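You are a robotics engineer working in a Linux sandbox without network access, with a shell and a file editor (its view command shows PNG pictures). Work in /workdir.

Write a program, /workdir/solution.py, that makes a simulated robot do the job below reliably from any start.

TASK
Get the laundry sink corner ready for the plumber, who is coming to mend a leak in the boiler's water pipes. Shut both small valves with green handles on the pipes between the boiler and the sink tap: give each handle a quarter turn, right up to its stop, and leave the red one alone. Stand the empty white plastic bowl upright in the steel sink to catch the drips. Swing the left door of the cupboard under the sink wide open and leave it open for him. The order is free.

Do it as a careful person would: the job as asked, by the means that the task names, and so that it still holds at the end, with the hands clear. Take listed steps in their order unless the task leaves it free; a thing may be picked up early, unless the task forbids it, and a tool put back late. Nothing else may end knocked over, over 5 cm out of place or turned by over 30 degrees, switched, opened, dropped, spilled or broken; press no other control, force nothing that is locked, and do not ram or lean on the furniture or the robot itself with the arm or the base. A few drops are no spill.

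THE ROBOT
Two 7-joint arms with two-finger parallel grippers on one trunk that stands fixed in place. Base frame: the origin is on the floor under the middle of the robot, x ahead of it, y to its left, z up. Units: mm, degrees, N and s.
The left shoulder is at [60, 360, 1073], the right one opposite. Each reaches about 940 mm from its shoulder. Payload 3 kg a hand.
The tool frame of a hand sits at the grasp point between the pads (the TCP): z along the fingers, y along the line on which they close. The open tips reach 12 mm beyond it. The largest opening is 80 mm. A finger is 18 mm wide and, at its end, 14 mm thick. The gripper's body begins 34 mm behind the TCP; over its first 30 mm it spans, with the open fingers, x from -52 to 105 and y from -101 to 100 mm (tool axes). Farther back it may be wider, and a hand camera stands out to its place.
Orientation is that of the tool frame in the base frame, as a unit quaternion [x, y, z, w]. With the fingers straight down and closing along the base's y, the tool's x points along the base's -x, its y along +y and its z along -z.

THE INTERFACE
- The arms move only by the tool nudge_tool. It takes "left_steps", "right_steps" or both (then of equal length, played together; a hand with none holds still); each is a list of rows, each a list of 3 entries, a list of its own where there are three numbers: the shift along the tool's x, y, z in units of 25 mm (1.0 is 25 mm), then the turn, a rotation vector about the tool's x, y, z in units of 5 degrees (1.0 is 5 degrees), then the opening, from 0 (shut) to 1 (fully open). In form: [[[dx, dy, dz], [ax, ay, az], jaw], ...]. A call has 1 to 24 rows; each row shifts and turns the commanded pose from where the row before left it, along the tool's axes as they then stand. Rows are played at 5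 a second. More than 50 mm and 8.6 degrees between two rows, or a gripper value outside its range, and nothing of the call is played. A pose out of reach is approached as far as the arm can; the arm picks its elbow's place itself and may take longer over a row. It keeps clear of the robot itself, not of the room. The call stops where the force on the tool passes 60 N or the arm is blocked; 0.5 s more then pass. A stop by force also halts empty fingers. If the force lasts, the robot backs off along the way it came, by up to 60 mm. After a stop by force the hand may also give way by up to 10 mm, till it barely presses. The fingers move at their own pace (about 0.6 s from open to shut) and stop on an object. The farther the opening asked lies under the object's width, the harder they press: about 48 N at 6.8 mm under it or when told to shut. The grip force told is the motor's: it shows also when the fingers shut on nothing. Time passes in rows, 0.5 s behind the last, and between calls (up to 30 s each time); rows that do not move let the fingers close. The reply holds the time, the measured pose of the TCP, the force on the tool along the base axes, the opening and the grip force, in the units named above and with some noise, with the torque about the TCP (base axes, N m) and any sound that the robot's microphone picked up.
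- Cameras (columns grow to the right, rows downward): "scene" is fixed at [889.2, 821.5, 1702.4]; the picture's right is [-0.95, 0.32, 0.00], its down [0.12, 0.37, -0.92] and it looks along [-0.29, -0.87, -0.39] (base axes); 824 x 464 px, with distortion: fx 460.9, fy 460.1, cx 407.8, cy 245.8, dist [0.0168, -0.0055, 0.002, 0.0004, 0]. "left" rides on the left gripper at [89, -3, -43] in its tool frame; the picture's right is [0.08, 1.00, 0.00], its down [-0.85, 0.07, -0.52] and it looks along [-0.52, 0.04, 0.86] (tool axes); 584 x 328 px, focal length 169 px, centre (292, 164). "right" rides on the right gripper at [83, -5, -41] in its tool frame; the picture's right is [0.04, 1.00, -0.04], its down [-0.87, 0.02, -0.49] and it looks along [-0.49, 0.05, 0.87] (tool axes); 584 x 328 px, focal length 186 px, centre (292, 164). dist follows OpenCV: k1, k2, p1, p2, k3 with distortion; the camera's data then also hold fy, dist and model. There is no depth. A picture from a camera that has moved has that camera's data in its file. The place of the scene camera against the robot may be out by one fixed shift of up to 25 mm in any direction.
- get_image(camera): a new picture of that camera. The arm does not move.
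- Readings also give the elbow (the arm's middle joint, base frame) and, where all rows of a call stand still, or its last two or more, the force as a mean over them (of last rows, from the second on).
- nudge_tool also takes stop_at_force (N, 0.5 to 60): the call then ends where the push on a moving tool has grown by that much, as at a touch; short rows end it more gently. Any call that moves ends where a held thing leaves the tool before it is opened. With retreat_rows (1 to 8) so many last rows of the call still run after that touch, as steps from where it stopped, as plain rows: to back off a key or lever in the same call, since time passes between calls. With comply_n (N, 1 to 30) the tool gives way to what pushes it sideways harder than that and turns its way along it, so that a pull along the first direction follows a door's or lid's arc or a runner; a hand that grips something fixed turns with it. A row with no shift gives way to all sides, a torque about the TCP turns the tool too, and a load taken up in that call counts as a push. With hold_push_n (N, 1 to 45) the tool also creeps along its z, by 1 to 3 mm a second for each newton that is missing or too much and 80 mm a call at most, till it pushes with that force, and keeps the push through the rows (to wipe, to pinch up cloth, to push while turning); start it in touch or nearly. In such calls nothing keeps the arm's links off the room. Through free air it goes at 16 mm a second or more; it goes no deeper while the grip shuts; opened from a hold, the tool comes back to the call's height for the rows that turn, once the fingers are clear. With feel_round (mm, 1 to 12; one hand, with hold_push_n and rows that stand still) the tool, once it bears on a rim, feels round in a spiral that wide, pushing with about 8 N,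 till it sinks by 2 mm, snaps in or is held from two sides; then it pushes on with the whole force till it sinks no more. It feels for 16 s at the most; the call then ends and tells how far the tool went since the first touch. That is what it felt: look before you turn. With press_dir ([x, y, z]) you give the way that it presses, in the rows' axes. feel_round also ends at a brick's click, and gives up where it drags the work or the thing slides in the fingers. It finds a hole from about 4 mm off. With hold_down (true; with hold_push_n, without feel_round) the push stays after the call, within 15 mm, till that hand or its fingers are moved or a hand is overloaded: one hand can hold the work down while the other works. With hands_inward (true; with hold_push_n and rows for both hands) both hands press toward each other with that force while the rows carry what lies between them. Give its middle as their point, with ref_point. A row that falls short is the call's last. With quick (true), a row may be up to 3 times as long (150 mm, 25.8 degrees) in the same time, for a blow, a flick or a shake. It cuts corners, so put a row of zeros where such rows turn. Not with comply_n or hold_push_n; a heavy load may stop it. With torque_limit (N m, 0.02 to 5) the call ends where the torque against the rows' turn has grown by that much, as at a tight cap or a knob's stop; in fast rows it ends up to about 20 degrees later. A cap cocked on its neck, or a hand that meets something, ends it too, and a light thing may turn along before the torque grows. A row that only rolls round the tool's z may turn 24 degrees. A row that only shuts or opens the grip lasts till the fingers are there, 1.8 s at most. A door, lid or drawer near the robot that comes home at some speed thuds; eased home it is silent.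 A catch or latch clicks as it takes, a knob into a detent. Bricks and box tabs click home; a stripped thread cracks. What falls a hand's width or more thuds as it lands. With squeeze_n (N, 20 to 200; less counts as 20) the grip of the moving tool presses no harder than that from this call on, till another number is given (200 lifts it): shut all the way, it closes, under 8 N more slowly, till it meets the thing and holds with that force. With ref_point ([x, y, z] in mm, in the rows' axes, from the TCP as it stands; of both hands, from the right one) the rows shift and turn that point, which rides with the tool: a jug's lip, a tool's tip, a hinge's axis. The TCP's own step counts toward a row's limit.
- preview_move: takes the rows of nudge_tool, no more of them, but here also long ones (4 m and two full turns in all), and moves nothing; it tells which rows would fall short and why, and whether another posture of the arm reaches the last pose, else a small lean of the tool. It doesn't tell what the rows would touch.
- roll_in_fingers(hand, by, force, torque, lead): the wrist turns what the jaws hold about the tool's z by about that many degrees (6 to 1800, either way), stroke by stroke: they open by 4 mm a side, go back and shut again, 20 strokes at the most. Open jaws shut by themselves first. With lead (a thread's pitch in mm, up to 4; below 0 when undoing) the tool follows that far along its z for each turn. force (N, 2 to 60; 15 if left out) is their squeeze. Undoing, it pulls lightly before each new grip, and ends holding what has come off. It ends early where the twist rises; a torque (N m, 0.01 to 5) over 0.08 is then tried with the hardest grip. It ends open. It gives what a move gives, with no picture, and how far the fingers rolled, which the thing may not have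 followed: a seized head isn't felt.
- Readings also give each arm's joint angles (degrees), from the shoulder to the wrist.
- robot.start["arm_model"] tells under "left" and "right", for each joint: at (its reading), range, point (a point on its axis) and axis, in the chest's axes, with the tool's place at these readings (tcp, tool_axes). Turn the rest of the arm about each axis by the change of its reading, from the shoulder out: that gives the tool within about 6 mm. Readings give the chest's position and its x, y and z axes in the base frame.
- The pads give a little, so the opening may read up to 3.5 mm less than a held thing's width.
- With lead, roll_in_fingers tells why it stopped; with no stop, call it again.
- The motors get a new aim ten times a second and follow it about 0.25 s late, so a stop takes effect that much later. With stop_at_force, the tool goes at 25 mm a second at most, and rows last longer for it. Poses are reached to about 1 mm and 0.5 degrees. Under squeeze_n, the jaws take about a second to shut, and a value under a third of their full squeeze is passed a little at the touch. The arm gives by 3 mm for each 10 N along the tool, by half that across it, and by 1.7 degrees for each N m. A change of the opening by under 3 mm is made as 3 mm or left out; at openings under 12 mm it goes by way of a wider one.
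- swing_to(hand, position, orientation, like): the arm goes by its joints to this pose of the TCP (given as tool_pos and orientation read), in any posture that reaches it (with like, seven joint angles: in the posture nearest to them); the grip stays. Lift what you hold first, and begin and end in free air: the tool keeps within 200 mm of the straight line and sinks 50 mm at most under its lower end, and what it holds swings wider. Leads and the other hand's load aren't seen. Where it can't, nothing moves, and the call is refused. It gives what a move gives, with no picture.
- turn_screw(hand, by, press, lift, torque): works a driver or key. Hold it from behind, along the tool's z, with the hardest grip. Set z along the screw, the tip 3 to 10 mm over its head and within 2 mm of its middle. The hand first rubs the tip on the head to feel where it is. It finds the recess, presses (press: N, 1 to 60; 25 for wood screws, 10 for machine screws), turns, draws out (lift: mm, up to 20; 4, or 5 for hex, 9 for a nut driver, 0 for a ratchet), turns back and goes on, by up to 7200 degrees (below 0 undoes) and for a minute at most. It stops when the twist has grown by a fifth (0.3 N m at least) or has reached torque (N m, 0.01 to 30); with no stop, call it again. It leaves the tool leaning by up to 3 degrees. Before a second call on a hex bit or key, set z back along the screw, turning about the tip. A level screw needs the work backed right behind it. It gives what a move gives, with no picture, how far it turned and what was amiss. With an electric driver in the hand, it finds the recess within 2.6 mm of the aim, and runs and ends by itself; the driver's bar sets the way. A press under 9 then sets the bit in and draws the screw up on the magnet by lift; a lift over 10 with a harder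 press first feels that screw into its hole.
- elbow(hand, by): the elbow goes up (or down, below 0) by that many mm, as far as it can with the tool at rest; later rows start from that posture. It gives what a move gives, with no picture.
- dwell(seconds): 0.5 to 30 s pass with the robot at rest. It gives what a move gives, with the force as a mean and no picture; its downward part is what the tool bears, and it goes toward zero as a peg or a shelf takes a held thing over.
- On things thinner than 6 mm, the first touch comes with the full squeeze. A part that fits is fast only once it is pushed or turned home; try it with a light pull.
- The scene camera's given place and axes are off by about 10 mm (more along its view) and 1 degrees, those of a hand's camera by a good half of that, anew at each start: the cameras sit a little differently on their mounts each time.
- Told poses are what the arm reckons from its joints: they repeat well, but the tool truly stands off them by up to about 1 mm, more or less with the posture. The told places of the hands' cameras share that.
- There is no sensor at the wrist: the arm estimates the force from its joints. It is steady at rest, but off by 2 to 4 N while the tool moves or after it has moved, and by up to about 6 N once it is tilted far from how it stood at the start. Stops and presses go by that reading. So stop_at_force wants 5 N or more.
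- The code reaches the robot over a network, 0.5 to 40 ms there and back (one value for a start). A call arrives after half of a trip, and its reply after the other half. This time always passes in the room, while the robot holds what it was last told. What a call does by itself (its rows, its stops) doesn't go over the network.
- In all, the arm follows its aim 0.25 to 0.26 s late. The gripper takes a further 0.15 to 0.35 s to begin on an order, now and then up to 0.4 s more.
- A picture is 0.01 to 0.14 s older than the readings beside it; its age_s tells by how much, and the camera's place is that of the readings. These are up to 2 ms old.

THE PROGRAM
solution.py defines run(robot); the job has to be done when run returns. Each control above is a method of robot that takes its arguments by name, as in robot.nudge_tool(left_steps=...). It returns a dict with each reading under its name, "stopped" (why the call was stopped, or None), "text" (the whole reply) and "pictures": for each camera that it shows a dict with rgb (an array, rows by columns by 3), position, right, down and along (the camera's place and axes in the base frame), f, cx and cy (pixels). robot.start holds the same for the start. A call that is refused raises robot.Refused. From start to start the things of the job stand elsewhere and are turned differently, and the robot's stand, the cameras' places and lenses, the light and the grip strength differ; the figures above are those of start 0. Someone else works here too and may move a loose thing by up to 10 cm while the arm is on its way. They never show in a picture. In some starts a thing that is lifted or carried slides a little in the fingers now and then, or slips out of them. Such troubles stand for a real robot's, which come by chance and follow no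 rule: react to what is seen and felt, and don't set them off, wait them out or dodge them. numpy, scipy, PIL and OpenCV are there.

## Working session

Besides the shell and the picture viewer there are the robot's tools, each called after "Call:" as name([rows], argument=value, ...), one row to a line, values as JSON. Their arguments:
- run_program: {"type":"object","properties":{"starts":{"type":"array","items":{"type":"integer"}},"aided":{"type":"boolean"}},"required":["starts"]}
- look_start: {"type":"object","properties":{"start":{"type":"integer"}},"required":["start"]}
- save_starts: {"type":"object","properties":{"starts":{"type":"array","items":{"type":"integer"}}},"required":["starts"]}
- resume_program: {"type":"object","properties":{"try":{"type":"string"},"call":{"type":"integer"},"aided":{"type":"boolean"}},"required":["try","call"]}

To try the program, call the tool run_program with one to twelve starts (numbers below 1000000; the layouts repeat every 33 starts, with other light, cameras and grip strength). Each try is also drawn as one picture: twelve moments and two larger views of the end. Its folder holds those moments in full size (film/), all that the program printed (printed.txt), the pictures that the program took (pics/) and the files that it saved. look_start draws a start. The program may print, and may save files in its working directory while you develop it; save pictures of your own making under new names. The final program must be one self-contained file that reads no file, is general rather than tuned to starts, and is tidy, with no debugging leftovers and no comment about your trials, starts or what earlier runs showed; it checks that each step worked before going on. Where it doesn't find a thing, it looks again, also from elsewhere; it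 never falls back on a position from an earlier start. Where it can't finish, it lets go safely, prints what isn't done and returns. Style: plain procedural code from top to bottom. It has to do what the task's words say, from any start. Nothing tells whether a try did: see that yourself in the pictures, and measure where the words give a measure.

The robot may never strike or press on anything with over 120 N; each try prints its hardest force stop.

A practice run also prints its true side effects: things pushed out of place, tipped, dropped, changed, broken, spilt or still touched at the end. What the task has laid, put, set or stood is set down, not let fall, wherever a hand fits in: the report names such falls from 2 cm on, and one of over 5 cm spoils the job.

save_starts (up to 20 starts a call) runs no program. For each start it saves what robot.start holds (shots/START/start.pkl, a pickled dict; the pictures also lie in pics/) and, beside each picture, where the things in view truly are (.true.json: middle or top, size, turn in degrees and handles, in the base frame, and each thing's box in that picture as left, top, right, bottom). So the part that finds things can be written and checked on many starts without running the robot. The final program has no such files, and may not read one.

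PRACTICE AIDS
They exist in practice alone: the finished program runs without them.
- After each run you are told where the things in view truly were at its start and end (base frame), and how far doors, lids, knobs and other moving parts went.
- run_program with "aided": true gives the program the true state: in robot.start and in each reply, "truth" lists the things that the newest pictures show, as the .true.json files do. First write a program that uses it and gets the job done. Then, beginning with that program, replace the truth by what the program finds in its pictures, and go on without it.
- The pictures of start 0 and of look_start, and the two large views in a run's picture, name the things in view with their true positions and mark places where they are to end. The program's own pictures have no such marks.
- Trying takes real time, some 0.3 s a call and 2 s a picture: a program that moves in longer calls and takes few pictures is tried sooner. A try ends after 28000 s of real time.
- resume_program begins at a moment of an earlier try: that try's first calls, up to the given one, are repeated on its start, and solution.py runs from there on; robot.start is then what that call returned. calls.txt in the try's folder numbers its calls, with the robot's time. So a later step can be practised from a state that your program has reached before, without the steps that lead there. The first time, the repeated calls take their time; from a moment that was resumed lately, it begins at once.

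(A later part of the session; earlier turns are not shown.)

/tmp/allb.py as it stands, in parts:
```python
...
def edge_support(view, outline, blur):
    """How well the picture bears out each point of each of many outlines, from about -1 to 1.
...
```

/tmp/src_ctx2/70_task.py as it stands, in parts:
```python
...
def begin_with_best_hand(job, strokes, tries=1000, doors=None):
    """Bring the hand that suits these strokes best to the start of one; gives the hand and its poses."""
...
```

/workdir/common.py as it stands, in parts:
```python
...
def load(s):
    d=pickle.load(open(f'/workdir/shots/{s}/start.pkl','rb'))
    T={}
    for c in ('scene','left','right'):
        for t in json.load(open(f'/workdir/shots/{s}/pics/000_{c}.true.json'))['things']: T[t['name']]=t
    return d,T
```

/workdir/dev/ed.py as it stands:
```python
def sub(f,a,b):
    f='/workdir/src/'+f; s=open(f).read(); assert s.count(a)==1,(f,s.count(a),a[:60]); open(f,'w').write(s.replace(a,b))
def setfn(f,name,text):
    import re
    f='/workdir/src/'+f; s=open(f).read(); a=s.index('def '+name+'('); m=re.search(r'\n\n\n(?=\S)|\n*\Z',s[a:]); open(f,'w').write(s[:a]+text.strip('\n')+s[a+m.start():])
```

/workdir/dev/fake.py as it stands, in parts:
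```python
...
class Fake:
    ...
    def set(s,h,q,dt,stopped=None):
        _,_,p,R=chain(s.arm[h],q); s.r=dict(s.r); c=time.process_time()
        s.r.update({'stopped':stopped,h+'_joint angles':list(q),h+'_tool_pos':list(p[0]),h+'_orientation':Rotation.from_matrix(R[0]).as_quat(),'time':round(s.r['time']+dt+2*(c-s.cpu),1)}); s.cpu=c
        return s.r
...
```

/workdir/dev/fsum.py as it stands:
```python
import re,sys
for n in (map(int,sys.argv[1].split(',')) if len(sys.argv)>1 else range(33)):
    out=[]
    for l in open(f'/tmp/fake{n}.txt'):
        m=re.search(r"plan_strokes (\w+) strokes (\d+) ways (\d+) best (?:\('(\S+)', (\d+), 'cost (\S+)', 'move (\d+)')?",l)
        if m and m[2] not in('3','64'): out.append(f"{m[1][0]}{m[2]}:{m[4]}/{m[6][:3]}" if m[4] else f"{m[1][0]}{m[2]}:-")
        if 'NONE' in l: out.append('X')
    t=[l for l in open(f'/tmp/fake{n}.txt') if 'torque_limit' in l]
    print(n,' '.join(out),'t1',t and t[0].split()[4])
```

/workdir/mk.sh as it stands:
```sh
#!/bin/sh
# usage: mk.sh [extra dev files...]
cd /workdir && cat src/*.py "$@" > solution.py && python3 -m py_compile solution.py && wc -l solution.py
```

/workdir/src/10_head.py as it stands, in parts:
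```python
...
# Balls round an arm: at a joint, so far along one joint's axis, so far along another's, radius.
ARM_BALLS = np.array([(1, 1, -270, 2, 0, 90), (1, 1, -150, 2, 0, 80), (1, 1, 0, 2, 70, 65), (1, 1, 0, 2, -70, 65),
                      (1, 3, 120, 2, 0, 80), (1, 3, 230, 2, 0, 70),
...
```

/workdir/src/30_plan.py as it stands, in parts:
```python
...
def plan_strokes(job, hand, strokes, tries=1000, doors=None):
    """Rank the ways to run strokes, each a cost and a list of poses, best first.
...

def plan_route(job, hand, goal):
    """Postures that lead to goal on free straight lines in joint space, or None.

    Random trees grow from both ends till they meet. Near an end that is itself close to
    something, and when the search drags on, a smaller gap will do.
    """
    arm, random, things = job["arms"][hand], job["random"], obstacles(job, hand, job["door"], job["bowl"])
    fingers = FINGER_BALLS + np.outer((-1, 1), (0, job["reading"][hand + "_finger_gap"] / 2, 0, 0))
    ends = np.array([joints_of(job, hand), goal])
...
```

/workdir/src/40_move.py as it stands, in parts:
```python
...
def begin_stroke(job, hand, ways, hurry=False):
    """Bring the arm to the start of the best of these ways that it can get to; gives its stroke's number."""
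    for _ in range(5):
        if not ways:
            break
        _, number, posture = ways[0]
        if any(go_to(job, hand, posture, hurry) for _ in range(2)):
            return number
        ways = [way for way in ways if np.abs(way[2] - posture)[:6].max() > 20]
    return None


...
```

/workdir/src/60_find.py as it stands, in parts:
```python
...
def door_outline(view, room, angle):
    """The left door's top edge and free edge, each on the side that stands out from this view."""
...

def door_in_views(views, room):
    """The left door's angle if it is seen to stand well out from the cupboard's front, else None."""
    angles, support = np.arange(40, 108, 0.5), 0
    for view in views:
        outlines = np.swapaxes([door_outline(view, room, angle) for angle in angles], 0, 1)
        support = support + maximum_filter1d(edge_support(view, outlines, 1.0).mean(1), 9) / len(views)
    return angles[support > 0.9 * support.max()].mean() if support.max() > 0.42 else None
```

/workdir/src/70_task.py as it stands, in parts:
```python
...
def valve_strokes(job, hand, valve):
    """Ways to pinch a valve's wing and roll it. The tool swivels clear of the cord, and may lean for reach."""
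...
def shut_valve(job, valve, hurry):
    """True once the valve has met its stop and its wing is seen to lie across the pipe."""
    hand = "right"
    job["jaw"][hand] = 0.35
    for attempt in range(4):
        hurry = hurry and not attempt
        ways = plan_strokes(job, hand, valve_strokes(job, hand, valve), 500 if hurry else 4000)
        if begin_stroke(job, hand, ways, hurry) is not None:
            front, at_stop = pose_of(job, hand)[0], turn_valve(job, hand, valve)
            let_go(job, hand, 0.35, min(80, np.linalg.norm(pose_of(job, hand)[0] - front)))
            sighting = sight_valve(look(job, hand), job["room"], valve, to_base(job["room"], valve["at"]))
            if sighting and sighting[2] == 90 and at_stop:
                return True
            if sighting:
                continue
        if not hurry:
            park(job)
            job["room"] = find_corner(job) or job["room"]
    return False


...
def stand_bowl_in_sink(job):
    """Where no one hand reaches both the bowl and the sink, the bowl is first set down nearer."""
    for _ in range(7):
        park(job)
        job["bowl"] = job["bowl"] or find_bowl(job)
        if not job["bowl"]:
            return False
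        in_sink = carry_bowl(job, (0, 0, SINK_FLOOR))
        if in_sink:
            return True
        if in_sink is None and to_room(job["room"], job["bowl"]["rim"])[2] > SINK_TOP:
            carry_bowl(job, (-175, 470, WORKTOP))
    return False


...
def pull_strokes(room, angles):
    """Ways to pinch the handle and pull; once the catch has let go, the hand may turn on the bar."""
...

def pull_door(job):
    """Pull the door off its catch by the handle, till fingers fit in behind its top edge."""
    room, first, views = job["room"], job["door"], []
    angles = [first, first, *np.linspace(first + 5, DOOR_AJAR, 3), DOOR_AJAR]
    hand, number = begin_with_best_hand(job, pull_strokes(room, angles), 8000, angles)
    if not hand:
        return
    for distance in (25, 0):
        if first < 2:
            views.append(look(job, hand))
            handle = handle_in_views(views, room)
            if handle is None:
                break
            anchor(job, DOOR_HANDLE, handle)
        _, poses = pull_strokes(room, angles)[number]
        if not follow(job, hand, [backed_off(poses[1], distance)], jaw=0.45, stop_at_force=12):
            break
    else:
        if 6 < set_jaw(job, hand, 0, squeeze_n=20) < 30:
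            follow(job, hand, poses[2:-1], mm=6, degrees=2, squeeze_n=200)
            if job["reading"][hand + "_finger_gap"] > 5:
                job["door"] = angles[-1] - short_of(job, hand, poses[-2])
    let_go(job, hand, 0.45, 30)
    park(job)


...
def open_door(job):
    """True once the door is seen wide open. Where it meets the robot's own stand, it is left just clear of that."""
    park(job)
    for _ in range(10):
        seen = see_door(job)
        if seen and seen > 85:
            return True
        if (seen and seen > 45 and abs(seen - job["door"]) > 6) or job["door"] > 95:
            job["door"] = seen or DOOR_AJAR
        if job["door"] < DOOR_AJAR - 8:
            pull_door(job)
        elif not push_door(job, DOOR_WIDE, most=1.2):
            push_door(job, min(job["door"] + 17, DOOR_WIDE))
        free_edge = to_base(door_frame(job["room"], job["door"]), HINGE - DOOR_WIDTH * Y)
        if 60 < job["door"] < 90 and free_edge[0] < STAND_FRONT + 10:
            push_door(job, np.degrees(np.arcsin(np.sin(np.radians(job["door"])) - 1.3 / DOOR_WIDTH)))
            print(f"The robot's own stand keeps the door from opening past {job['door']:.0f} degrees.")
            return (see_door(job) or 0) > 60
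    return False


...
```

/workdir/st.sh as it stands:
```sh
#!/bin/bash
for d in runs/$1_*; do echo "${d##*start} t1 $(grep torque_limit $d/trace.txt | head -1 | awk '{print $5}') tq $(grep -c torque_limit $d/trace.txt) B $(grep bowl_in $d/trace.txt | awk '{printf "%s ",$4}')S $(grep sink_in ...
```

```bash
cd /workdir && python3 - <<'E'
exec(open('dev/ed.py').read())
sub('10_head.py','''ARM_BALLS = np.array([(1, 1, -270, 2, 0, 90), (1''','''ARM_BALLS = np.array([(1, 1, -270, 2, 0, 103), (1''')
sub('40_move.py','    for _ in range(5):\n        if not ways','    for _ in range(7):\n        if not ways')
setfn('60_find.py','door_in_views','''
def door_in_views(views, room):
    """The left door's angle if each view shows it standing well out from the cupboard's front, else None."""
    angles, support = np.arange(40, 108, 0.5), 1
    for view in views:
        outlines = np.swapaxes([door_outline(view, room, angle) for angle in angles], 0, 1)
        support = np.minimum(support, maximum_filter1d(edge_support(view, outlines, 1.0).mean(1), 9))
    return angles[support > 0.9 * support.max()].mean() if support.max() > 0.32 else None
''')
E
(python3 dev/fake.py 0,1,2,3,4,5,6,7,8,9,10,11,12,13,14,15 & python3 dev/fake.py 16,17,18,19,20,21,22,23,24,25,26,27,28,29,30,31,32 & wait) | grep -v "== start" | cut -c1-150 | head -20; python3 dev/fsum.py | sed -E 's/[rl]12:[^ ]+ //g; s/[rl]480:[^ ]+ //g; s/160//g; s/324/P/g' | cut -c1-170 | grep -E "^(3|4|6|10|11|15|18|20|24|26|28|31) "
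python3 - <<'E'
import pickle,numpy as np
D=pickle.load(open('/tmp/dv.pkl','rb')); A=np.arange(0,108,.5); e=[]
for run,felt,S,E in D:
    s=S.min(0)*(A>=40)
    if felt>45: e.append(A[s>.9*s.max()].mean()-felt)
print(np.sort(e).round(1))
E
```

```text
3 r:1.01/0.7 l:1.28/0.7 rP:1.97/0.3 lP:0.31/0.0 t1 9.9
4 r:1.01/0.4 l:1.29/0.1 rP:1.56/0.3 lP:0.43/0.0 t1 9.9
6 r:1.33/0.9 l:1.43/0.9 rP:- lP:0.37/0.0 t1 9.9
10 r:0.95/0.4 l:2.88/0.7 rP:1.23/0.3 lP:0.58/0.1 t1 10.5
11 r:1.02/0.4 l:- rP:1.38/0.3 lP:- rP:0.54/0.0 lP:- rP:1.19/0.3 lP:1.04/0.3 t1 10.5
15 r:0.95/0.4 l:- rP:1.44/0.3 lP:- rP:0.42/0.0 lP:- rP:1.27/0.3 lP:- rP:0.95/0.3 lP:- rP:1.29/0.3 lP:0.56/0.1 t1 10.5
18 r:1.34/0.8 l:1.76/0.7 rP:1.16/0.3 lP:0.35/0.0 t1 9.9
20 r:0.93/0.1 l:- rP:2.25/0.3 lP:- rP:0.50/0.0 lP:- rP:2.48/0.3 lP:- rP:1.18/0.3 lP:- rP:2.22/0.3 lP:0.68/0.3 t1 10.8
24 r:1.54/0.9 l:1.47/0.9 rP:- lP:0.47/0.1 t1 10.0
26 r:1.43/0.9 l:- rP:2.59/0.3 lP:- rP:1.08/0.0 lP:- rP:2.61/0.3 lP:0.69/0.3 t1 11.9
28 r:1.01/0.7 l:1.20/0.4 rP:1.75/0.3 lP:0.31/0.0 t1 9.9
31 r:1.94/1.1 l:2.25/0.9 rP:1.42/0.3 lP:0.39/0.0 t1 9.7
[-4.7 -3.4 -3.3 -3.2 -2.5 -2.3 -2.2 -1.7 -1.5 -1.3 -1.3 -1.3 -1.2 -0.7
 -0.6 -0.6 -0.5 -0.5 -0.4 -0.2 -0.2 -0.2  0.   0.   0.   0.2  0.2  0.2
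  0.4  0.5  0.6  0.7  0.8  0.8  0.8  0.8  0.9  1.   1.2  1.3  2.6  2.9
  3.8]
```

```bash
cd /workdir && python3 - <<'E'
exec(open('dev/ed.py').read())
sub('60_find.py','.mean(1), 9))','.mean(1), 11))')
sub('30_plan.py','''def plan_route(''','''def varied(job, strokes, attempt):
    """The strokes with chance added to their costs, so that each further attempt comes from elsewhere."""
    return [(cost + job["random"].uniform(0, min(attempt, 1)), poses) for cost, poses in strokes]


def plan_route(''')
sub('70_task.py','plan_strokes(job, hand, valve_strokes(job, hand, valve), 500','plan_strokes(job, hand, varied(job, valve_strokes(job, hand, valve), attempt), 500')
sub('70_task.py','def pull_door(job):','def pull_door(job, attempt):')
sub('70_task.py','begin_with_best_hand(job, pull_strokes(room, angles), 8000','begin_with_best_hand(job, varied(job, pull_strokes(room, angles), attempt), 8000')
sub('70_task.py','''    for _ in range(10):
        seen''','''    for attempt in range(10):
        seen''')
sub('70_task.py','            pull_door(job)\n','            pull_door(job, attempt)\n')
E
./mk.sh; awk 'length>120{print FILENAME": "FNR" "length}' solution.py; python3 -m pyflakes solution.py; python3 -m pycodestyle --max-line-length=120 solution.py 2>&1 | head; python3 - <<'E'
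import re
s=open('/workdir/solution.py').read()
print([s[:m.start()].count('\n') for m in re.finditer(r'\n{4,}',s)],[s[:m.start()].count('\n') for m in re.finditer(r'[^\n]\n{1,2}(def |# ---)',s)])
print([n for n in set(re.findall(r'^def (\w+)',s,re.M))|set(re.findall(r'\b[A-Z][A-Z_]{2,}\b',s)) if len(re.findall(r'\b'+n+r'\b',s))<2])
E
python3 dev/fake.py 3,26 | head; ./mk.sh dev/trace.py
```

```text
995 solution.py
python3.13: No module named pycodestyle
[566] [76, 110, 280, 418, 672, 767, 859, 976]
['INTER_LINEAR', 'TCP', 'MORPH_OPEN']
== start 3
== start 26
1064 solution.py
python3.13: No module named pyflakes
```

Call:
run_program(starts=[3303,3306,3324,3328,3331,3320,3315,3311,3309,3329,3300,3302])

```text
start 3303: the program ran to its end; ended at 236 s after 150 calls; force stops 0; side effects: none; picture: runs/025_start3303/film.png
truly, at the start (base frame, mm): green filling valve middle [625.0, -739.0, 1394.0], turned to 90.0 degrees (shut 0.0, open 90.0); boiler cold inlet valve middle [573.0, -780.0, 1431.0], turned to 90.0 degrees (shut 0.0, open 90.0); white plastic bowl middle [885.0, 98.0, 960.0], turned -46.0 degrees; sink top [519.0, -577.0, 757.0], turned 140.0 degrees; left laundry sink door middle [416.0, -301.0, 496.0], turned to 0.0 degrees (shut 0.0, open 105.0)
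truly, at the end (base frame, mm): green filling valve middle [625.0, -739.0, 1394.0], turned to -0.0 degrees (shut 0.0, open 90.0); boiler cold inlet valve middle [573.0, -780.0, 1431.0], turned to -0.0 degrees (shut 0.0, open 90.0); white plastic bowl middle [520.0, -572.0, 795.0], turned -49.0 degrees; sink top [519.0, -577.0, 757.0], turned 140.0 degrees; left laundry sink door middle [397.0, -46.0, 496.0], turned to 98.4 degrees (shut 0.0, open 105.0)
truly, parts that move: green filling valve turns from 0 (shut) to 90 (open) degrees: 90 at the start, -0 to 90 on the way, -0 at the end; boiler cold inlet valve turns from 0 (shut) to 90 (open) degrees: 90 at the start, -0 to 90 on the way, -0 at the end; left laundry sink door turns from 0 (shut) to 105 (open) degrees: 0 at the start, 0 to 98.4 on the way, 98.4 at the end; heating flow valve turns from 0 (shut) to 90 (open) degrees: 90 at the start, 90 to 90 on the way, 90 at the end; swan neck spout turns from -40 (shut) to 40 (open) degrees: 0 at the start, 0 to 0 on the way, 0 at the end; wall soap dispenser lid turns from 0 (shut) to 70 (open) degrees: -0 at the start, -0 to -0 on the way, -0 at the end; hot tap turns from 0 (shut) to 80 (open) degrees: 0 at the start, 0 to 0 on the way, 0 at the end; soap dispenser button slides from 0 (shut) to 11 (open) mm: -0 at the start, -0 to -0 on the way, -0 at the end

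start 3306: the program ran to its end; ended at 172 s after 112 calls; force stops 0; side effects: none; picture: runs/025_start3306/film.png
truly, at the start (base frame, mm): green filling valve middle [574.0, -759.0, 1402.0], turned to 90.0 degrees (shut 0.0, open 90.0); boiler cold inlet valve middle [519.0, -797.0, 1439.0], turned to 90.0 degrees (shut 0.0, open 90.0); white plastic bowl middle [785.0, 29.0, 967.0], turned -114.0 degrees; sink top [480.0, -589.0, 762.0], turned 136.0 degrees; left laundry sink door middle [397.0, -305.0, 499.0], turned to 0.0 degrees (shut 0.0, open 105.0)
truly, at the end (base frame, mm): green filling valve middle [574.0, -759.0, 1402.0], turned to -0.0 degrees (shut 0.0, open 90.0); boiler cold inlet valve middle [519.0, -797.0, 1439.0], turned to -0.0 degrees (shut 0.0, open 90.0); white plastic bowl middle [474.0, -582.0, 801.0], turned -112.0 degrees; sink top [480.0, -589.0, 762.0], turned 136.0 degrees; left laundry sink door middle [401.0, -45.0, 499.0], turned to 100.0 degrees (shut 0.0, open 105.0)
truly, parts that move: green filling valve turns from 0 (shut) to 90 (open) degrees: 90 at the start, -0 to 90 on the way, -0 at the end; boiler cold inlet valve turns from 0 (shut) to 90 (open) degrees: 90 at the start, -0 to 90 on the way, -0 at the end; left laundry sink door turns from 0 (shut) to 105 (open) degrees: 0 at the start, 0 to 100 on the way, 100 at the end; heating flow valve turns from 0 (shut) to 90 (open) degrees: 90 at the start, 90 to 90 on the way, 90 at the end; swan neck spout turns from -40 (shut) to 40 (open) degrees: 0 at the start, 0 to 0 on the way, 0 at the end; wall soap dispenser lid turns from 0 (shut) to 70 (open) degrees: -0 at the start, -0 to -0 on the way, -0 at the end; hot tap turns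 from 0 (shut) to 80 (open) degrees: 0 at the start, 0 to 0 on the way, 0 at the end; soap dispenser button slides from 0 (shut) to 11 (open) mm: -0 at the start, -0 to -0 on the way, -0 at the end

start 3324: the program ran to its end; ended at 169 s after 110 calls; force stops 0; side effects: none; picture: runs/025_start3324/film.png
truly, at the start (base frame, mm): green filling valve middle [544.0, -795.0, 1388.0], turned to 90.0 degrees (shut 0.0, open 90.0); boiler cold inlet valve middle [487.0, -829.0, 1425.0], turned to 90.0 degrees (shut 0.0, open 90.0); white plastic bowl middle [863.0, -18.0, 958.0], turned 170.0 degrees; sink top [461.0, -622.0, 756.0], turned 133.0 degrees; left laundry sink door middle [395.0, -338.0, 497.0], turned to 0.0 degrees (shut 0.0, open 105.0)
truly, at the end (base frame, mm): green filling valve middle [544.0, -795.0, 1388.0], turned to -0.0 degrees (shut 0.0, open 90.0); boiler cold inlet valve middle [487.0, -829.0, 1425.0], turned to -0.0 degrees (shut 0.0, open 90.0); white plastic bowl middle [462.0, -617.0, 795.0], turned 173.0 degrees; sink top [461.0, -622.0, 756.0], turned 133.0 degrees; left laundry sink door middle [415.0, -81.0, 497.0], turned to 100.4 degrees (shut 0.0, open 105.0)
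truly, parts that move: green filling valve turns from 0 (shut) to 90 (open) degrees: 90 at the start, -0 to 90 on the way, -0 at the end; boiler cold inlet valve turns from 0 (shut) to 90 (open) degrees: 90 at the start, -0 to 90 on the way, -0 at the end; left laundry sink door turns from 0 (shut) to 105 (open) degrees: 0 at the start, 0 to 100.4 on the way, 100.4 at the end; heating flow valve turns from 0 (shut) to 90 (open) degrees: 90 at the start, 90 to 90 on the way, 90 at the end; swan neck spout turns from -40 (shut) to 40 (open) degrees: 0 at the start, 0 to 0 on the way, 0 at the end; wall soap dispenser lid turns from 0 (shut) to 70 (open) degrees: -0 at the start, -0 to -0 on the way, -0 at the end; hot tap turns from 0 (shut) to 80 (open) degrees: 0 at the start, 0 to 0 on the way, 0 at the end; soap dispenser button slides from 0 (shut) to 11 (open) mm: -0 at the start, -0 to -0 on the way, -0 at the end

start 3328: the program ran to its end; ended at 201 s after 127 calls; force stops 0; side effects: none; picture: runs/025_start3328/film.png
truly, at the start (base frame, mm): green filling valve middle [591.0, -786.0, 1412.0], turned to 90.0 degrees (shut 0.0, open 90.0); boiler cold inlet valve middle [535.0, -823.0, 1449.0], turned to 90.0 degrees (shut 0.0, open 90.0); white plastic bowl middle [831.0, -132.0, 978.0], turned -57.0 degrees; sink top [500.0, -614.0, 772.0], turned 135.0 degrees; left laundry sink door middle [422.0, -329.0, 510.0], turned to 0.0 degrees (shut 0.0, open 105.0)
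truly, at the end (base frame, mm): green filling valve middle [591.0, -786.0, 1412.0], turned to -0.0 degrees (shut 0.0, open 90.0); boiler cold inlet valve middle [535.0, -823.0, 1449.0], turned to -0.0 degrees (shut 0.0, open 90.0); white plastic bowl middle [491.0, -607.0, 812.0], turned -49.0 degrees; sink top [500.0, -614.0, 772.0], turned 135.0 degrees; left laundry sink door middle [433.0, -68.0, 510.0], turned to 101.0 degrees (shut 0.0, open 105.0)
truly, parts that move: green filling valve turns from 0 (shut) to 90 (open) degrees: 90 at the start, -0 to 90 on the way, -0 at the end; boiler cold inlet valve turns from 0 (shut) to 90 (open) degrees: 90 at the start, -0 to 90 on the way, -0 at the end; left laundry sink door turns from 0 (shut) to 105 (open) degrees: 0 at the start, 0 to 101 on the way, 101 at the end; heating flow valve turns from 0 (shut) to 90 (open) degrees: 90 at the start, 90 to 90 on the way, 90 at the end; swan neck spout turns from -40 (shut) to 40 (open) degrees: 0 at the start, 0 to 0 on the way, 0 at the end; wall soap dispenser lid turns from 0 (shut) to 70 (open) degrees: -0 at the start, -0 to -0 on the way, -0 at the end; hot tap turns from 0 (shut) to 80 (open) degrees: 0 at the start, 0 to 0 on the way, 0 at the end; soap dispenser button slides from 0 (shut) to 11 (open) mm: -0 at the start, -0 to -0 on the way, -0 at the end

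start 3331: the program ran to its end; ended at 174 s after 112 calls; force stops 0; side effects: none; picture: runs/025_start3331/film.png
truly, at the start (base frame, mm): green filling valve middle [581.0, -636.0, 1253.0], turned to 90.0 degrees (shut 0.0, open 90.0); boiler cold inlet valve middle [533.0, -673.0, 1286.0], turned to 90.0 degrees (shut 0.0, open 90.0); white plastic bowl middle [723.0, -38.0, 865.0], turned -167.0 degrees; sink top [487.0, -490.0, 682.0], turned 140.0 degrees; left laundry sink door middle [397.0, -242.0, 448.0], turned to 0.0 degrees (shut 0.0, open 105.0); boiler control flap middle [470.0, -551.0, 1689.0], turned to 0.0 degrees (shut 0.0, open 150.0)
truly, at the end (base frame, mm): green filling valve middle [581.0, -636.0, 1253.0], turned to -0.0 degrees (shut 0.0, open 90.0); boiler cold inlet valve middle [533.0, -673.0, 1286.0], turned to -0.0 degrees (shut 0.0, open 90.0); white plastic bowl middle [493.0, -497.0, 717.0], turned -171.0 degrees; sink top [487.0, -490.0, 682.0], turned 140.0 degrees; left laundry sink door middle [388.0, -8.0, 448.0], turned to 101.5 degrees (shut 0.0, open 105.0); boiler control flap middle [470.0, -551.0, 1689.0], turned to 0.0 degrees (shut 0.0, open 150.0); boiler cord middle [356.0, -769.0, 1212.0]; heating flow valve middle [654.0, -673.0, 1307.0], turned to 90.0 degrees (shut 0.0, open 90.0)
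truly, parts that move: green filling valve turns from 0 (shut) to 90 (open) degrees: 90 at the start, -0 to 90 on the way, -0 at the end; boiler cold inlet valve turns from 0 (shut) to 90 (open) degrees: 90 at the start, -0 to 90 on the way, -0 at the end; left laundry sink door turns from 0 (shut) to 105 (open) degrees: 0 at the start, 0 to 101.5 on the way, 101.5 at the end; boiler control flap turns from 0 (shut) to 150 (open) degrees: 0 at the start, 0 to 0 on the way, 0 at the end; heating flow valve turns from 0 (shut) to 90 (open) degrees: 90 at the start, 90 to 90 on the way, 90 at the end; swan neck spout turns from -40 (shut) to 40 (open) degrees: 0 at the start, 0 to 0 on the way, 0 at the end; wall soap dispenser lid turns from 0 (shut) to 70 (open) degrees: -0 at the start, -0 to -0 on the way, -0 at the end; hot tap turns from 0 (shut) to 80 (open) degrees: 0 at the start, 0 to 0 on the way, 0 at the end

start 3320: the program ran to its end; ended at 219 s after 147 calls; force stops 0; side effects: none; picture: runs/025_start3320/film.png
truly, at the start (base frame, mm): green filling valve middle [910.0, -536.0, 1260.0], turned to 90.0 degrees (shut 0.0, open 90.0); boiler cold inlet valve middle [902.0, -596.0, 1293.0], turned to 90.0 degrees (shut 0.0, open 90.0); white plastic bowl middle [581.0, 101.0, 872.0], turned -140.0 degrees; sink top [742.0, -498.0, 691.0], turned -176.0 degrees; left laundry sink door middle [505.0, -384.0, 457.0], turned to 0.0 degrees (shut 0.0, open 105.0)
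truly, at the end (base frame, mm): green filling valve middle [910.0, -536.0, 1260.0], turned to -0.0 degrees (shut 0.0, open 90.0); boiler cold inlet valve middle [902.0, -596.0, 1293.0], turned to -0.0 degrees (shut 0.0, open 90.0); white plastic bowl middle [728.0, -502.0, 724.0], turned -107.0 degrees; sink top [742.0, -498.0, 691.0], turned -176.0 degrees; left laundry sink door middle [335.0, -225.0, 457.0], turned to 100.9 degrees (shut 0.0, open 105.0)
truly, parts that move: green filling valve turns from 0 (shut) to 90 (open) degrees: 90 at the start, -0 to 90 on the way, -0 at the end; boiler cold inlet valve turns from 0 (shut) to 90 (open) degrees: 90 at the start, 0 to 90 on the way, -0 at the end; left laundry sink door turns from 0 (shut) to 105 (open) degrees: 0 at the start, 0 to 100.9 on the way, 100.9 at the end; heating flow valve turns from 0 (shut) to 90 (open) degrees: 90 at the start, 90 to 90 on the way, 90 at the end; swan neck spout turns from -40 (shut) to 40 (open) degrees: 0 at the start, 0 to 0 on the way, 0 at the end; wall soap dispenser lid turns from 0 (shut) to 70 (open) degrees: -0 at the start, -0 to -0 on the way, -0 at the end; hot tap turns from 0 (shut) to 80 (open) degrees: 0 at the start, 0 to 0 on the way, 0 at the end; soap dispenser button slides from 0 (shut) to 9 (open) mm: -0 at the start, -0 to -0 on the way, -0 at the end

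start 3315: the program ran to its end; ended at 222 s after 150 calls; force stops 0; side effects: none; picture: runs/025_start3315/film.png
truly, at the start (base frame, mm): green filling valve middle [918.0, -534.0, 1224.0], turned to 90.0 degrees (shut 0.0, open 90.0); boiler cold inlet valve middle [910.0, -592.0, 1257.0], turned to 90.0 degrees (shut 0.0, open 90.0); white plastic bowl middle [609.0, 12.0, 844.0], turned -5.0 degrees; sink top [753.0, -496.0, 665.0], turned -176.0 degrees; left laundry sink door middle [520.0, -384.0, 436.0], turned to 0.0 degrees (shut 0.0, open 105.0)
truly, at the end (base frame, mm): green filling valve middle [918.0, -534.0, 1224.0], turned to -0.0 degrees (shut 0.0, open 90.0); boiler cold inlet valve middle [910.0, -592.0, 1257.0], turned to -0.0 degrees (shut 0.0, open 90.0); white plastic bowl middle [747.0, -491.0, 699.0], turned 21.0 degrees; sink top [753.0, -496.0, 665.0], turned -176.0 degrees; left laundry sink door middle [353.0, -228.0, 436.0], turned to 101.1 degrees (shut 0.0, open 105.0)
truly, parts that move: green filling valve turns from 0 (shut) to 90 (open) degrees: 90 at the start, -0 to 90 on the way, -0 at the end; boiler cold inlet valve turns from 0 (shut) to 90 (open) degrees: 90 at the start, -0 to 90 on the way, -0 at the end; left laundry sink door turns from 0 (shut) to 105 (open) degrees: 0 at the start, 0 to 101.1 on the way, 101.1 at the end; heating flow valve turns from 0 (shut) to 90 (open) degrees: 90 at the start, 90 to 90 on the way, 90 at the end; swan neck spout turns from -40 (shut) to 40 (open) degrees: 0 at the start, 0 to 0 on the way, 0 at the end; wall soap dispenser lid turns from 0 (shut) to 70 (open) degrees: -0 at the start, -0 to -0 on the way, -0 at the end; hot tap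 turns from 0 (shut) to 80 (open) degrees: 0 at the start, 0 to 0 on the way, 0 at the end; soap dispenser button slides from 0 (shut) to 9 (open) mm: -0 at the start, -0 to -0 on the way, -0 at the end

start 3311: the program ran to its end; ended at 241 s after 157 calls; force stops 0; side effects: none; picture: runs/025_start3311/film.png
truly, at the start (base frame, mm): green filling valve middle [903.0, -595.0, 1254.0], turned to 90.0 degrees (shut 0.0, open 90.0); boiler cold inlet valve middle [887.0, -653.0, 1287.0], turned to 90.0 degrees (shut 0.0, open 90.0); white plastic bowl middle [577.0, -81.0, 864.0], turned 4.0 degrees; sink top [740.0, -534.0, 681.0], turned 177.0 degrees; left laundry sink door middle [519.0, -389.0, 446.0], turned to 0.0 degrees (shut 0.0, open 105.0)
truly, at the end (base frame, mm): green filling valve middle [903.0, -595.0, 1254.0], turned to -0.0 degrees (shut 0.0, open 90.0); boiler cold inlet valve middle [887.0, -653.0, 1287.0], turned to -0.0 degrees (shut 0.0, open 90.0); white plastic bowl middle [747.0, -534.0, 716.0], turned 0.0 degrees; sink top [740.0, -534.0, 681.0], turned 177.0 degrees; left laundry sink door middle [370.0, -212.0, 446.0], turned to 98.8 degrees (shut 0.0, open 105.0)
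truly, parts that move: green filling valve turns from 0 (shut) to 90 (open) degrees: 90 at the start, 0 to 90 on the way, -0 at the end; boiler cold inlet valve turns from 0 (shut) to 90 (open) degrees: 90 at the start, -0 to 90 on the way, -0 at the end; left laundry sink door turns from 0 (shut) to 105 (open) degrees: 0 at the start, 0 to 98.8 on the way, 98.8 at the end; heating flow valve turns from 0 (shut) to 90 (open) degrees: 90 at the start, 90 to 90 on the way, 90 at the end; swan neck spout turns from -40 (shut) to 40 (open) degrees: 0 at the start, 0 to 0 on the way, 0 at the end; wall soap dispenser lid turns from 0 (shut) to 70 (open) degrees: -0 at the start, -0 to -0 on the way, -0 at the end; hot tap turns from 0 (shut) to 80 (open) degrees: 0 at the start, 0 to 0 on the way, 0 at the end; soap dispenser button slides from 0 (shut) to 10 (open) mm: -0 at the start, -0 to -0 on the way, -0 at the end

start 3309: the program ran to its end; ended at 172 s after 102 calls; force stops 0; side effects: none; picture: runs/025_start3309/film.png
truly, at the start (base frame, mm): green filling valve middle [931.0, -253.0, 1382.0], turned to 90.0 degrees (shut 0.0, open 90.0); boiler cold inlet valve middle [911.0, -316.0, 1419.0], turned to 90.0 degrees (shut 0.0, open 90.0); white plastic bowl middle [700.0, 392.0, 954.0], turned 92.0 degrees; sink top [754.0, -180.0, 752.0], turned 175.0 degrees; left laundry sink door middle [516.0, -13.0, 493.0], turned to 0.0 degrees (shut 0.0, open 105.0); bleach cap middle [914.0, 263.0, 1298.0], turned -80.0 degrees; detergent cap middle [910.0, 478.0, 1194.0], turned -179.0 degrees; bleach jug middle [914.0, 263.0, 1112.0], turned -80.0 degrees
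truly, at the end (base frame, mm): green filling valve middle [931.0, -253.0, 1382.0], turned to -0.0 degrees (shut 0.0, open 90.0); boiler cold inlet valve middle [911.0, -316.0, 1419.0], turned to -0.0 degrees (shut 0.0, open 90.0); white plastic bowl middle [744.0, -184.0, 791.0], turned 92.0 degrees; sink top [754.0, -180.0, 752.0], turned 175.0 degrees; left laundry sink door middle [359.0, 186.0, 493.0], turned to 98.8 degrees (shut 0.0, open 105.0); laundry light switch middle [129.0, -653.0, 1287.0], turned to 10.0 degrees (shut 0.0, open 10.0); pantry light switch middle [129.0, -653.0, 1204.0], turned to 10.0 degrees (shut 0.0, open 10.0)
truly, parts that move: green filling valve turns from 0 (shut) to 90 (open) degrees: 90 at the start, -0 to 90 on the way, -0 at the end; boiler cold inlet valve turns from 0 (shut) to 90 (open) degrees: 90 at the start, -0 to 90 on the way, -0 at the end; left laundry sink door turns from 0 (shut) to 105 (open) degrees: 0 at the start, 0 to 98.8 on the way, 98.8 at the end; heating flow valve turns from 0 (shut) to 90 (open) degrees: 90 at the start, 90 to 90 on the way, 90 at the end; swan neck spout turns from -40 (shut) to 40 (open) degrees: 0 at the start, 0 to 0 on the way, 0 at the end; wall soap dispenser lid turns from 0 (shut) to 70 (open) degrees: -0 at the start, -0 to -0 on the way, -0 at the end; hot tap turns from 0 (shut) to 80 (open) degrees: 0 at the start, 0 to 0 on the way, 0 at the end; cold tap turns from 0 (shut) to 80 (open) degrees: 0 at the start, 0 to 0 on the way, 0 at the end
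83 swing !!POSTURE

start 3329: the program ran to its end; ended at 163 s after 99 calls; force stops 0; side effects: none; picture: runs/025_start3329/film.png
truly, at the start (base frame, mm): green filling valve middle [900.0, -238.0, 1402.0], turned to 90.0 degrees (shut 0.0, open 90.0); boiler cold inlet valve middle [879.0, -301.0, 1438.0], turned to 90.0 degrees (shut 0.0, open 90.0); white plastic bowl middle [702.0, 450.0, 971.0], turned -25.0 degrees; sink top [724.0, -160.0, 768.0], turned 173.0 degrees; left laundry sink door middle [488.0, 13.0, 507.0], turned to 0.0 degrees (shut 0.0, open 105.0); boiler cord middle [774.0, -498.0, 1355.0]; boiler plug middle [706.0, -649.0, 1313.0], turned 173.0 degrees; relay power adapter middle [706.0, -649.0, 1255.0], turned 173.0 degrees; detergent cap middle [887.0, 484.0, 1212.0], turned -139.0 degrees; bleach cap middle [925.0, 283.0, 1325.0], turned -87.0 degrees; relay adapter cord middle [705.0, -651.0, 1124.0]; swan neck spout middle [935.0, -269.0, 1224.0], turned to 0.0 degrees (shut -40.0, open 40.0); rubber glove middle [917.0, -377.0, 1156.0], turned -97.0 degrees; bleach jug middle [925.0, 283.0, 1135.0], turned -87.0 degrees; detergent bottle middle [884.0, 482.0, 1077.0], turned -139.0 degrees; checked dish cloth middle [994.0, -284.0, 1238.0], its own corners [[1043.0, -277.0, 1156.0], [961.0, -267.0, 1157.0], [954.0, -292.0, 1194.0], [1033.0, -315.0, 1191.0]], 22% lying open
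truly, at the end (base frame, mm): green filling valve middle [900.0, -238.0, 1402.0], turned to -0.0 degrees (shut 0.0, open 90.0); boiler cold inlet valve middle [879.0, -301.0, 1438.0], turned to -0.0 degrees (shut 0.0, open 90.0); white plastic bowl middle [719.0, -166.0, 806.0], turned -28.0 degrees; sink top [724.0, -160.0, 768.0], turned 173.0 degrees; left laundry sink door middle [335.0, 220.0, 507.0], turned to 99.9 degrees (shut 0.0, open 105.0); laundry light switch middle [84.0, -621.0, 1306.0], turned to 10.0 degrees (shut 0.0, open 10.0); pantry light switch middle [84.0, -621.0, 1222.0], turned to 10.0 degrees (shut 0.0, open 10.0)
truly, parts that move: green filling valve turns from 0 (shut) to 90 (open) degrees: 90 at the start, -0 to 90 on the way, -0 at the end; boiler cold inlet valve turns from 0 (shut) to 90 (open) degrees: 90 at the start, -0 to 90 on the way, -0 at the end; left laundry sink door turns from 0 (shut) to 105 (open) degrees: 0 at the start, 0 to 99.9 on the way, 99.9 at the end; swan neck spout turns from -40 (shut) to 40 (open) degrees: 0 at the start, 0 to 0 on the way, 0 at the end; heating flow valve turns from 0 (shut) to 90 (open) degrees: 90 at the start, 90 to 90 on the way, 90 at the end; wall soap dispenser lid turns from 0 (shut) to 70 (open) degrees: -0 at the start, -0 to -0 on the way, -0 at the end; hot tap turns from 0 (shut) to 80 (open) degrees: 0 at the start, 0 to 0 on the way, 0 at the end; soap dispenser button slides from 0 (shut) to 11 (open) mm: -0 at the start, -0 to -0 on the way, -0 at the end

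start 3300: the program ran to its end; ended at 166 s after 105 calls; force stops 0; side effects: none; picture: runs/025_start3300/film.png
truly, at the start (base frame, mm): green filling valve middle [578.0, -808.0, 1411.0], turned to 90.0 degrees (shut 0.0, open 90.0); boiler cold inlet valve middle [521.0, -843.0, 1448.0], turned to 90.0 degrees (shut 0.0, open 90.0); white plastic bowl middle [872.0, -88.0, 973.0], turned 85.0 degrees; sink top [494.0, -632.0, 769.0], turned 133.0 degrees; left laundry sink door middle [427.0, -344.0, 506.0], turned to 0.0 degrees (shut 0.0, open 105.0)
truly, at the end (base frame, mm): green filling valve middle [578.0, -808.0, 1411.0], turned to -0.0 degrees (shut 0.0, open 90.0); boiler cold inlet valve middle [521.0, -843.0, 1448.0], turned to -0.0 degrees (shut 0.0, open 90.0); white plastic bowl middle [501.0, -623.0, 807.0], turned 90.0 degrees; sink top [494.0, -632.0, 769.0], turned 133.0 degrees; left laundry sink door middle [445.0, -84.0, 506.0], turned to 100.0 degrees (shut 0.0, open 105.0)
truly, parts that move: green filling valve turns from 0 (shut) to 90 (open) degrees: 90 at the start, -0 to 90 on the way, -0 at the end; boiler cold inlet valve turns from 0 (shut) to 90 (open) degrees: 90 at the start, -0 to 90 on the way, -0 at the end; left laundry sink door turns from 0 (shut) to 105 (open) degrees: 0 at the start, 0 to 100 on the way, 100 at the end; heating flow valve turns from 0 (shut) to 90 (open) degrees: 90 at the start, 90 to 90 on the way, 90 at the end; swan neck spout turns from -40 (shut) to 40 (open) degrees: 0 at the start, 0 to 0 on the way, 0 at the end; wall soap dispenser lid turns from 0 (shut) to 70 (open) degrees: -0 at the start, -0 to -0 on the way, -0 at the end; hot tap turns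 from 0 (shut) to 80 (open) degrees: 0 at the start, 0 to 0 on the way, 0 at the end; soap dispenser button slides from 0 (shut) to 11 (open) mm: -0 at the start, -0 to -0 on the way, -0 at the end

start 3302: the program ran to its end; ended at 195 s after 121 calls; force stops 0; side effects: none; picture: runs/025_start3302/film.png
truly, at the start (base frame, mm): green filling valve middle [643.0, -682.0, 1425.0], turned to 90.0 degrees (shut 0.0, open 90.0); boiler cold inlet valve middle [587.0, -721.0, 1462.0], turned to 90.0 degrees (shut 0.0, open 90.0); white plastic bowl middle [950.0, 142.0, 985.0], turned 24.0 degrees; sink top [544.0, -512.0, 778.0], turned 137.0 degrees; left laundry sink door middle [455.0, -227.0, 512.0], turned to 0.0 degrees (shut 0.0, open 105.0)
truly, at the end (base frame, mm): green filling valve middle [643.0, -682.0, 1425.0], turned to -0.0 degrees (shut 0.0, open 90.0); boiler cold inlet valve middle [587.0, -721.0, 1462.0], turned to -0.0 degrees (shut 0.0, open 90.0); white plastic bowl middle [545.0, -506.0, 818.0], turned 27.0 degrees; sink top [544.0, -512.0, 778.0], turned 137.0 degrees; left laundry sink door middle [457.0, 39.0, 512.0], turned to 101.4 degrees (shut 0.0, open 105.0); boiler cord middle [382.0, -820.0, 1377.0]
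truly, parts that move: green filling valve turns from 0 (shut) to 90 (open) degrees: 90 at the start, -0 to 90 on the way, -0 at the end; boiler cold inlet valve turns from 0 (shut) to 90 (open) degrees: 90 at the start, -0 to 90 on the way, -0 at the end; left laundry sink door turns from 0 (shut) to 105 (open) degrees: 0 at the start, 0 to 101.4 on the way, 101.4 at the end; heating flow valve turns from 0 (shut) to 90 (open) degrees: 90 at the start, 90 to 90 on the way, 90 at the end; swan neck spout turns from -40 (shut) to 40 (open) degrees: 0 at the start, 0 to 0 on the way, 0 at the end; wall soap dispenser lid turns from 0 (shut) to 70 (open) degrees: -0 at the start, -0 to -0 on the way, -0 at the end; hot tap turns from 0 (shut) to 80 (open) degrees: 0 at the start, 0 to 0 on the way, 0 at the end; soap dispenser button slides from 0 (shut) to 11 (open) mm: -0 at the start, -0 to -0 on the way, -0 at the end
```

```bash
cd /workdir && ./st.sh 025
```

```text
3300 t1 10.0 tq 3 B .73 .73 .71 .72 S .72 H .78 .80 ref 0 D -/21/.15 100.2/100/.80 
3302 t1 11.0 tq 2 B .66 .83 .78 .84 .83 .76 .67 S .72 H .73 .81 ref 0 D -/21/.24 99.5/100/.73 
3303 t1 10.7 tq 2 B .69 .75 .70 .78 .76 .71 .87 .82 .77 .72 S .65 H .68 .67 ref 0 D -/21/.11 98.5/100/.65 
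3306 t1 11.0 tq 2 B .83 .82 .76 .66 S .73 H .57 .56 ref 0 D -/21/.18 101.0/100/.76 
3309 t1 11.4 tq 2 B .85 .75 .60 .70 S .76 H .76 .77 ref 0 D -/21/.06 95.2/100/.40 
3311 t1 12.9 tq 2 B .48 .74 .66 .67 S .70 H .73 .75 ref 0 D -/20/.21 41.8/37/.69 53.8/54/.85 98.0/100/.71 
3315 t1 14.0 tq 2 B .80 .79 .65 .67 S .69 H .62 .61 ref 0 D -/21/.14 41.8/38/.70 55.2/55/.78 102.5/100/.75 
3320 t1 13.9 tq 2 B .70 .77 .70 .62 S .62 H .51 .54 ref 0 D -/21/.15 41.8/38/.55 57.0/55/.58 101.8/100/.51 
3324 t1 10.2 tq 2 B .70 .84 .76 .66 S .72 H .56 .53 ref 0 D -/21/.13 97.5/100/.68 
3328 t1 10.8 tq 2 B .82 .62 .74 .84 .79 .70 S .72 H .78 .75 ref 0 D -/21/.13 97.8/100/.63 
3329 t1 11.4 tq 2 B .83 .77 .71 .69 S .77 H .83 .79 ref 0 D -/21/.10 97.5/100/.49 
3331 t1 11.5 tq 2 B .72 .80 .73 .78 S .71 H .70 .66 ref 0 D -/21/.15 101.8/100/.78 
```

```bash
cd /workdir && for s in 3315 3320; do sed -n '1,/torque_limit/p' runs/025_start$s/trace.txt | grep -v "image\|meeting\|sight" | sed -E 's/ +/ /g; s/\[ /[/g; s/F \[.*gap [0-9.]+//; s/nudge right //; s/STOP (row [0-9]+).*/\1/' | cut -c1-140; python3 -c "
import json;print(json.load(open('runs/025_start$s/rec.txt'))[0]['right_joint angles'])"; done
```

```text
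 > sink_in_view sup 0.69 cpu 0.21
 > plan_strokes right strokes 12 ways 123 best ('0.38', 0, 'cost 0.00', 'move 121', [2, 18, -10, 94, -126, 32, -47]) cpu 0.08
 > plan_route 2 cpu 0.01
 > plan_route 2 cpu 0.01
 > plan_route 2 cpu 0.02
 > plan_route 2 cpu 0.01
2 t 5.9 q [8 18 -16 93 -125 30 -45]  24 rows {'quick': True} 
4 t 7.2 q [1 33 -16 72 -118 22 -51]  3 rows {} 
6 t 8.5 q [-1 37 -16 66 -114 20 -54]  1 rows {'stop_at_force': 8} 
7 t 10.4 q [-1 37 -16 66 -115 21 -53]  4 rows {'squeeze_n': 20} 
8 t 11.8 q [-7 36 -5 67 -118 24 30]  4 rows {'squeeze_n': 200} 
9 t 14.0 q [-9 36 -3 67 -118 24 46]  12 rows {'torque_limit': 0.4} row 8
[0.9, -24.0, -10.5, 80.3, -5.0, 123.2, -11.5]
 > sink_in_view sup 0.62 cpu 0.24
 > plan_strokes right strokes 12 ways 126 best ('0.43', 0, 'cost 0.00', 'move 122', [-3, 18, -4, 89, -120, 30, -55]) cpu 0.10
 > plan_route 2 cpu 0.02
 > plan_route 2 cpu 0.02
 > plan_route 2 cpu 0.02
 > plan_route 2 cpu 0.02
2 t 5.9 q [4 18 -12 88 -119 28 -54]  20 rows {'quick': True} 
4 t 7.2 q [-2 31 -13 70 -114 21 -58]  3 rows {} 
6 t 9.1 q [-4 35 -12 65 -111 20 -61]  1 rows {'stop_at_force': 8} 
7 t 10.5 q [-4 35 -12 65 -112 20 -59]  4 rows {'squeeze_n': 20} 
8 t 11.8 q [-9 35 -4 66 -114 23 24]  4 rows {'squeeze_n': 200} 
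9 t 13.9 q [-10 35 -2 66 -114 23 36]  12 rows {'torque_limit': 0.4} row 6
[3.9, -30.4, 1.7, 70.6, 1.3, 139.8, 6.3]
```

```bash
cd /workdir && python3 - <<'E'
f='src/50_vision.py'; s=open(f).read(); open(f,'w').write(s.rstrip('\n')+'\n')
f='src/60_find.py'; s=open(f).read(); open(f,'w').write('\n\n'+s.lstrip('\n'))
E
./mk.sh; python3 - <<'E'
import re
s=open('/workdir/solution.py').read()
print([s[:m.start()].count('\n') for m in re.finditer(r'\n{4,}',s)], max(map(len,s.split('\n'))), re.findall(r'truth|open\(|trace|_log|pickle|json',s))
E
grep -n "print(\|  # " solution.py | cut -c1-150 | grep -v "(([-0-9]"; sed -n '/^def turn_valve/,/^def shut_valve/p' solution.py; cp solution.py final_candidate1.py
```

```text
994 solution.py
[] 120 []
74:PAD_TWIST = 14.0  # how far the pads twist on a wing before they press it firmly against its stop
940:        job["door"] -= 2 * np.sign(last - job["door"])  # the fingers landed on the door's edge
971:            print(f"The robot's own stand keeps the door from opening past {job['door']:.0f} degrees.")
986:        print("Not done: the valves, the bowl and the door, as the sink was not found.")
990:            print(f"Not done: the green {name} is not shut.")
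992:        print("Not done: the bowl does not stand in the sink.")
994:        print("Not done: the left cupboard door is not wide open.")
def turn_valve(job, hand, valve):
    """From in front of a valve: measure it, pinch it and turn it up to its stop. True if it went all the way."""
    room, axes, sightings = job["room"], pose_of(job, hand)[1], []
    centre = expected = to_base(room, valve["at"])
    for distance, care in ((22, {}), (6, {"stop_at_force": 8})):
        sighting = sight_valve(look(job, hand), room, valve, centre)
        sightings += [sighting] if sighting else []
        if not sightings:
            return False
        centre, turned = meeting_point(sightings, expected), min(sightings[0][2], 80)
        pose = backed_off((centre, axes @ turn(UP, turned)), distance)
        follow(job, hand, [pose], mm=30, jaw=0.35, **care)
        if not is_at(job, hand, pose):
            return False
    roll(job, hand, 1, degrees=0.3, jaw=0, squeeze_n=20)
    if not roll(job, hand, 85 - turned, degrees=22, squeeze_n=200) or job["reading"][hand + "_finger_gap"] < 7:
        return False
    anchor(job, valve["at"], centre)
    for torque in (0.4, 0.6, 0.8):
        roll(job, hand, 30, degrees=2.6, torque_limit=torque)
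        turned = np.degrees(rotation_vectors(axes.T @ pose_of(job, hand)[1])[2])
        if turned > 90:
            roll(job, hand, max(0, 90 + PAD_TWIST - turned), degrees=2.6, squeeze_n=20)
            return True
    return False


def shut_valve(job, valve, hurry):
```

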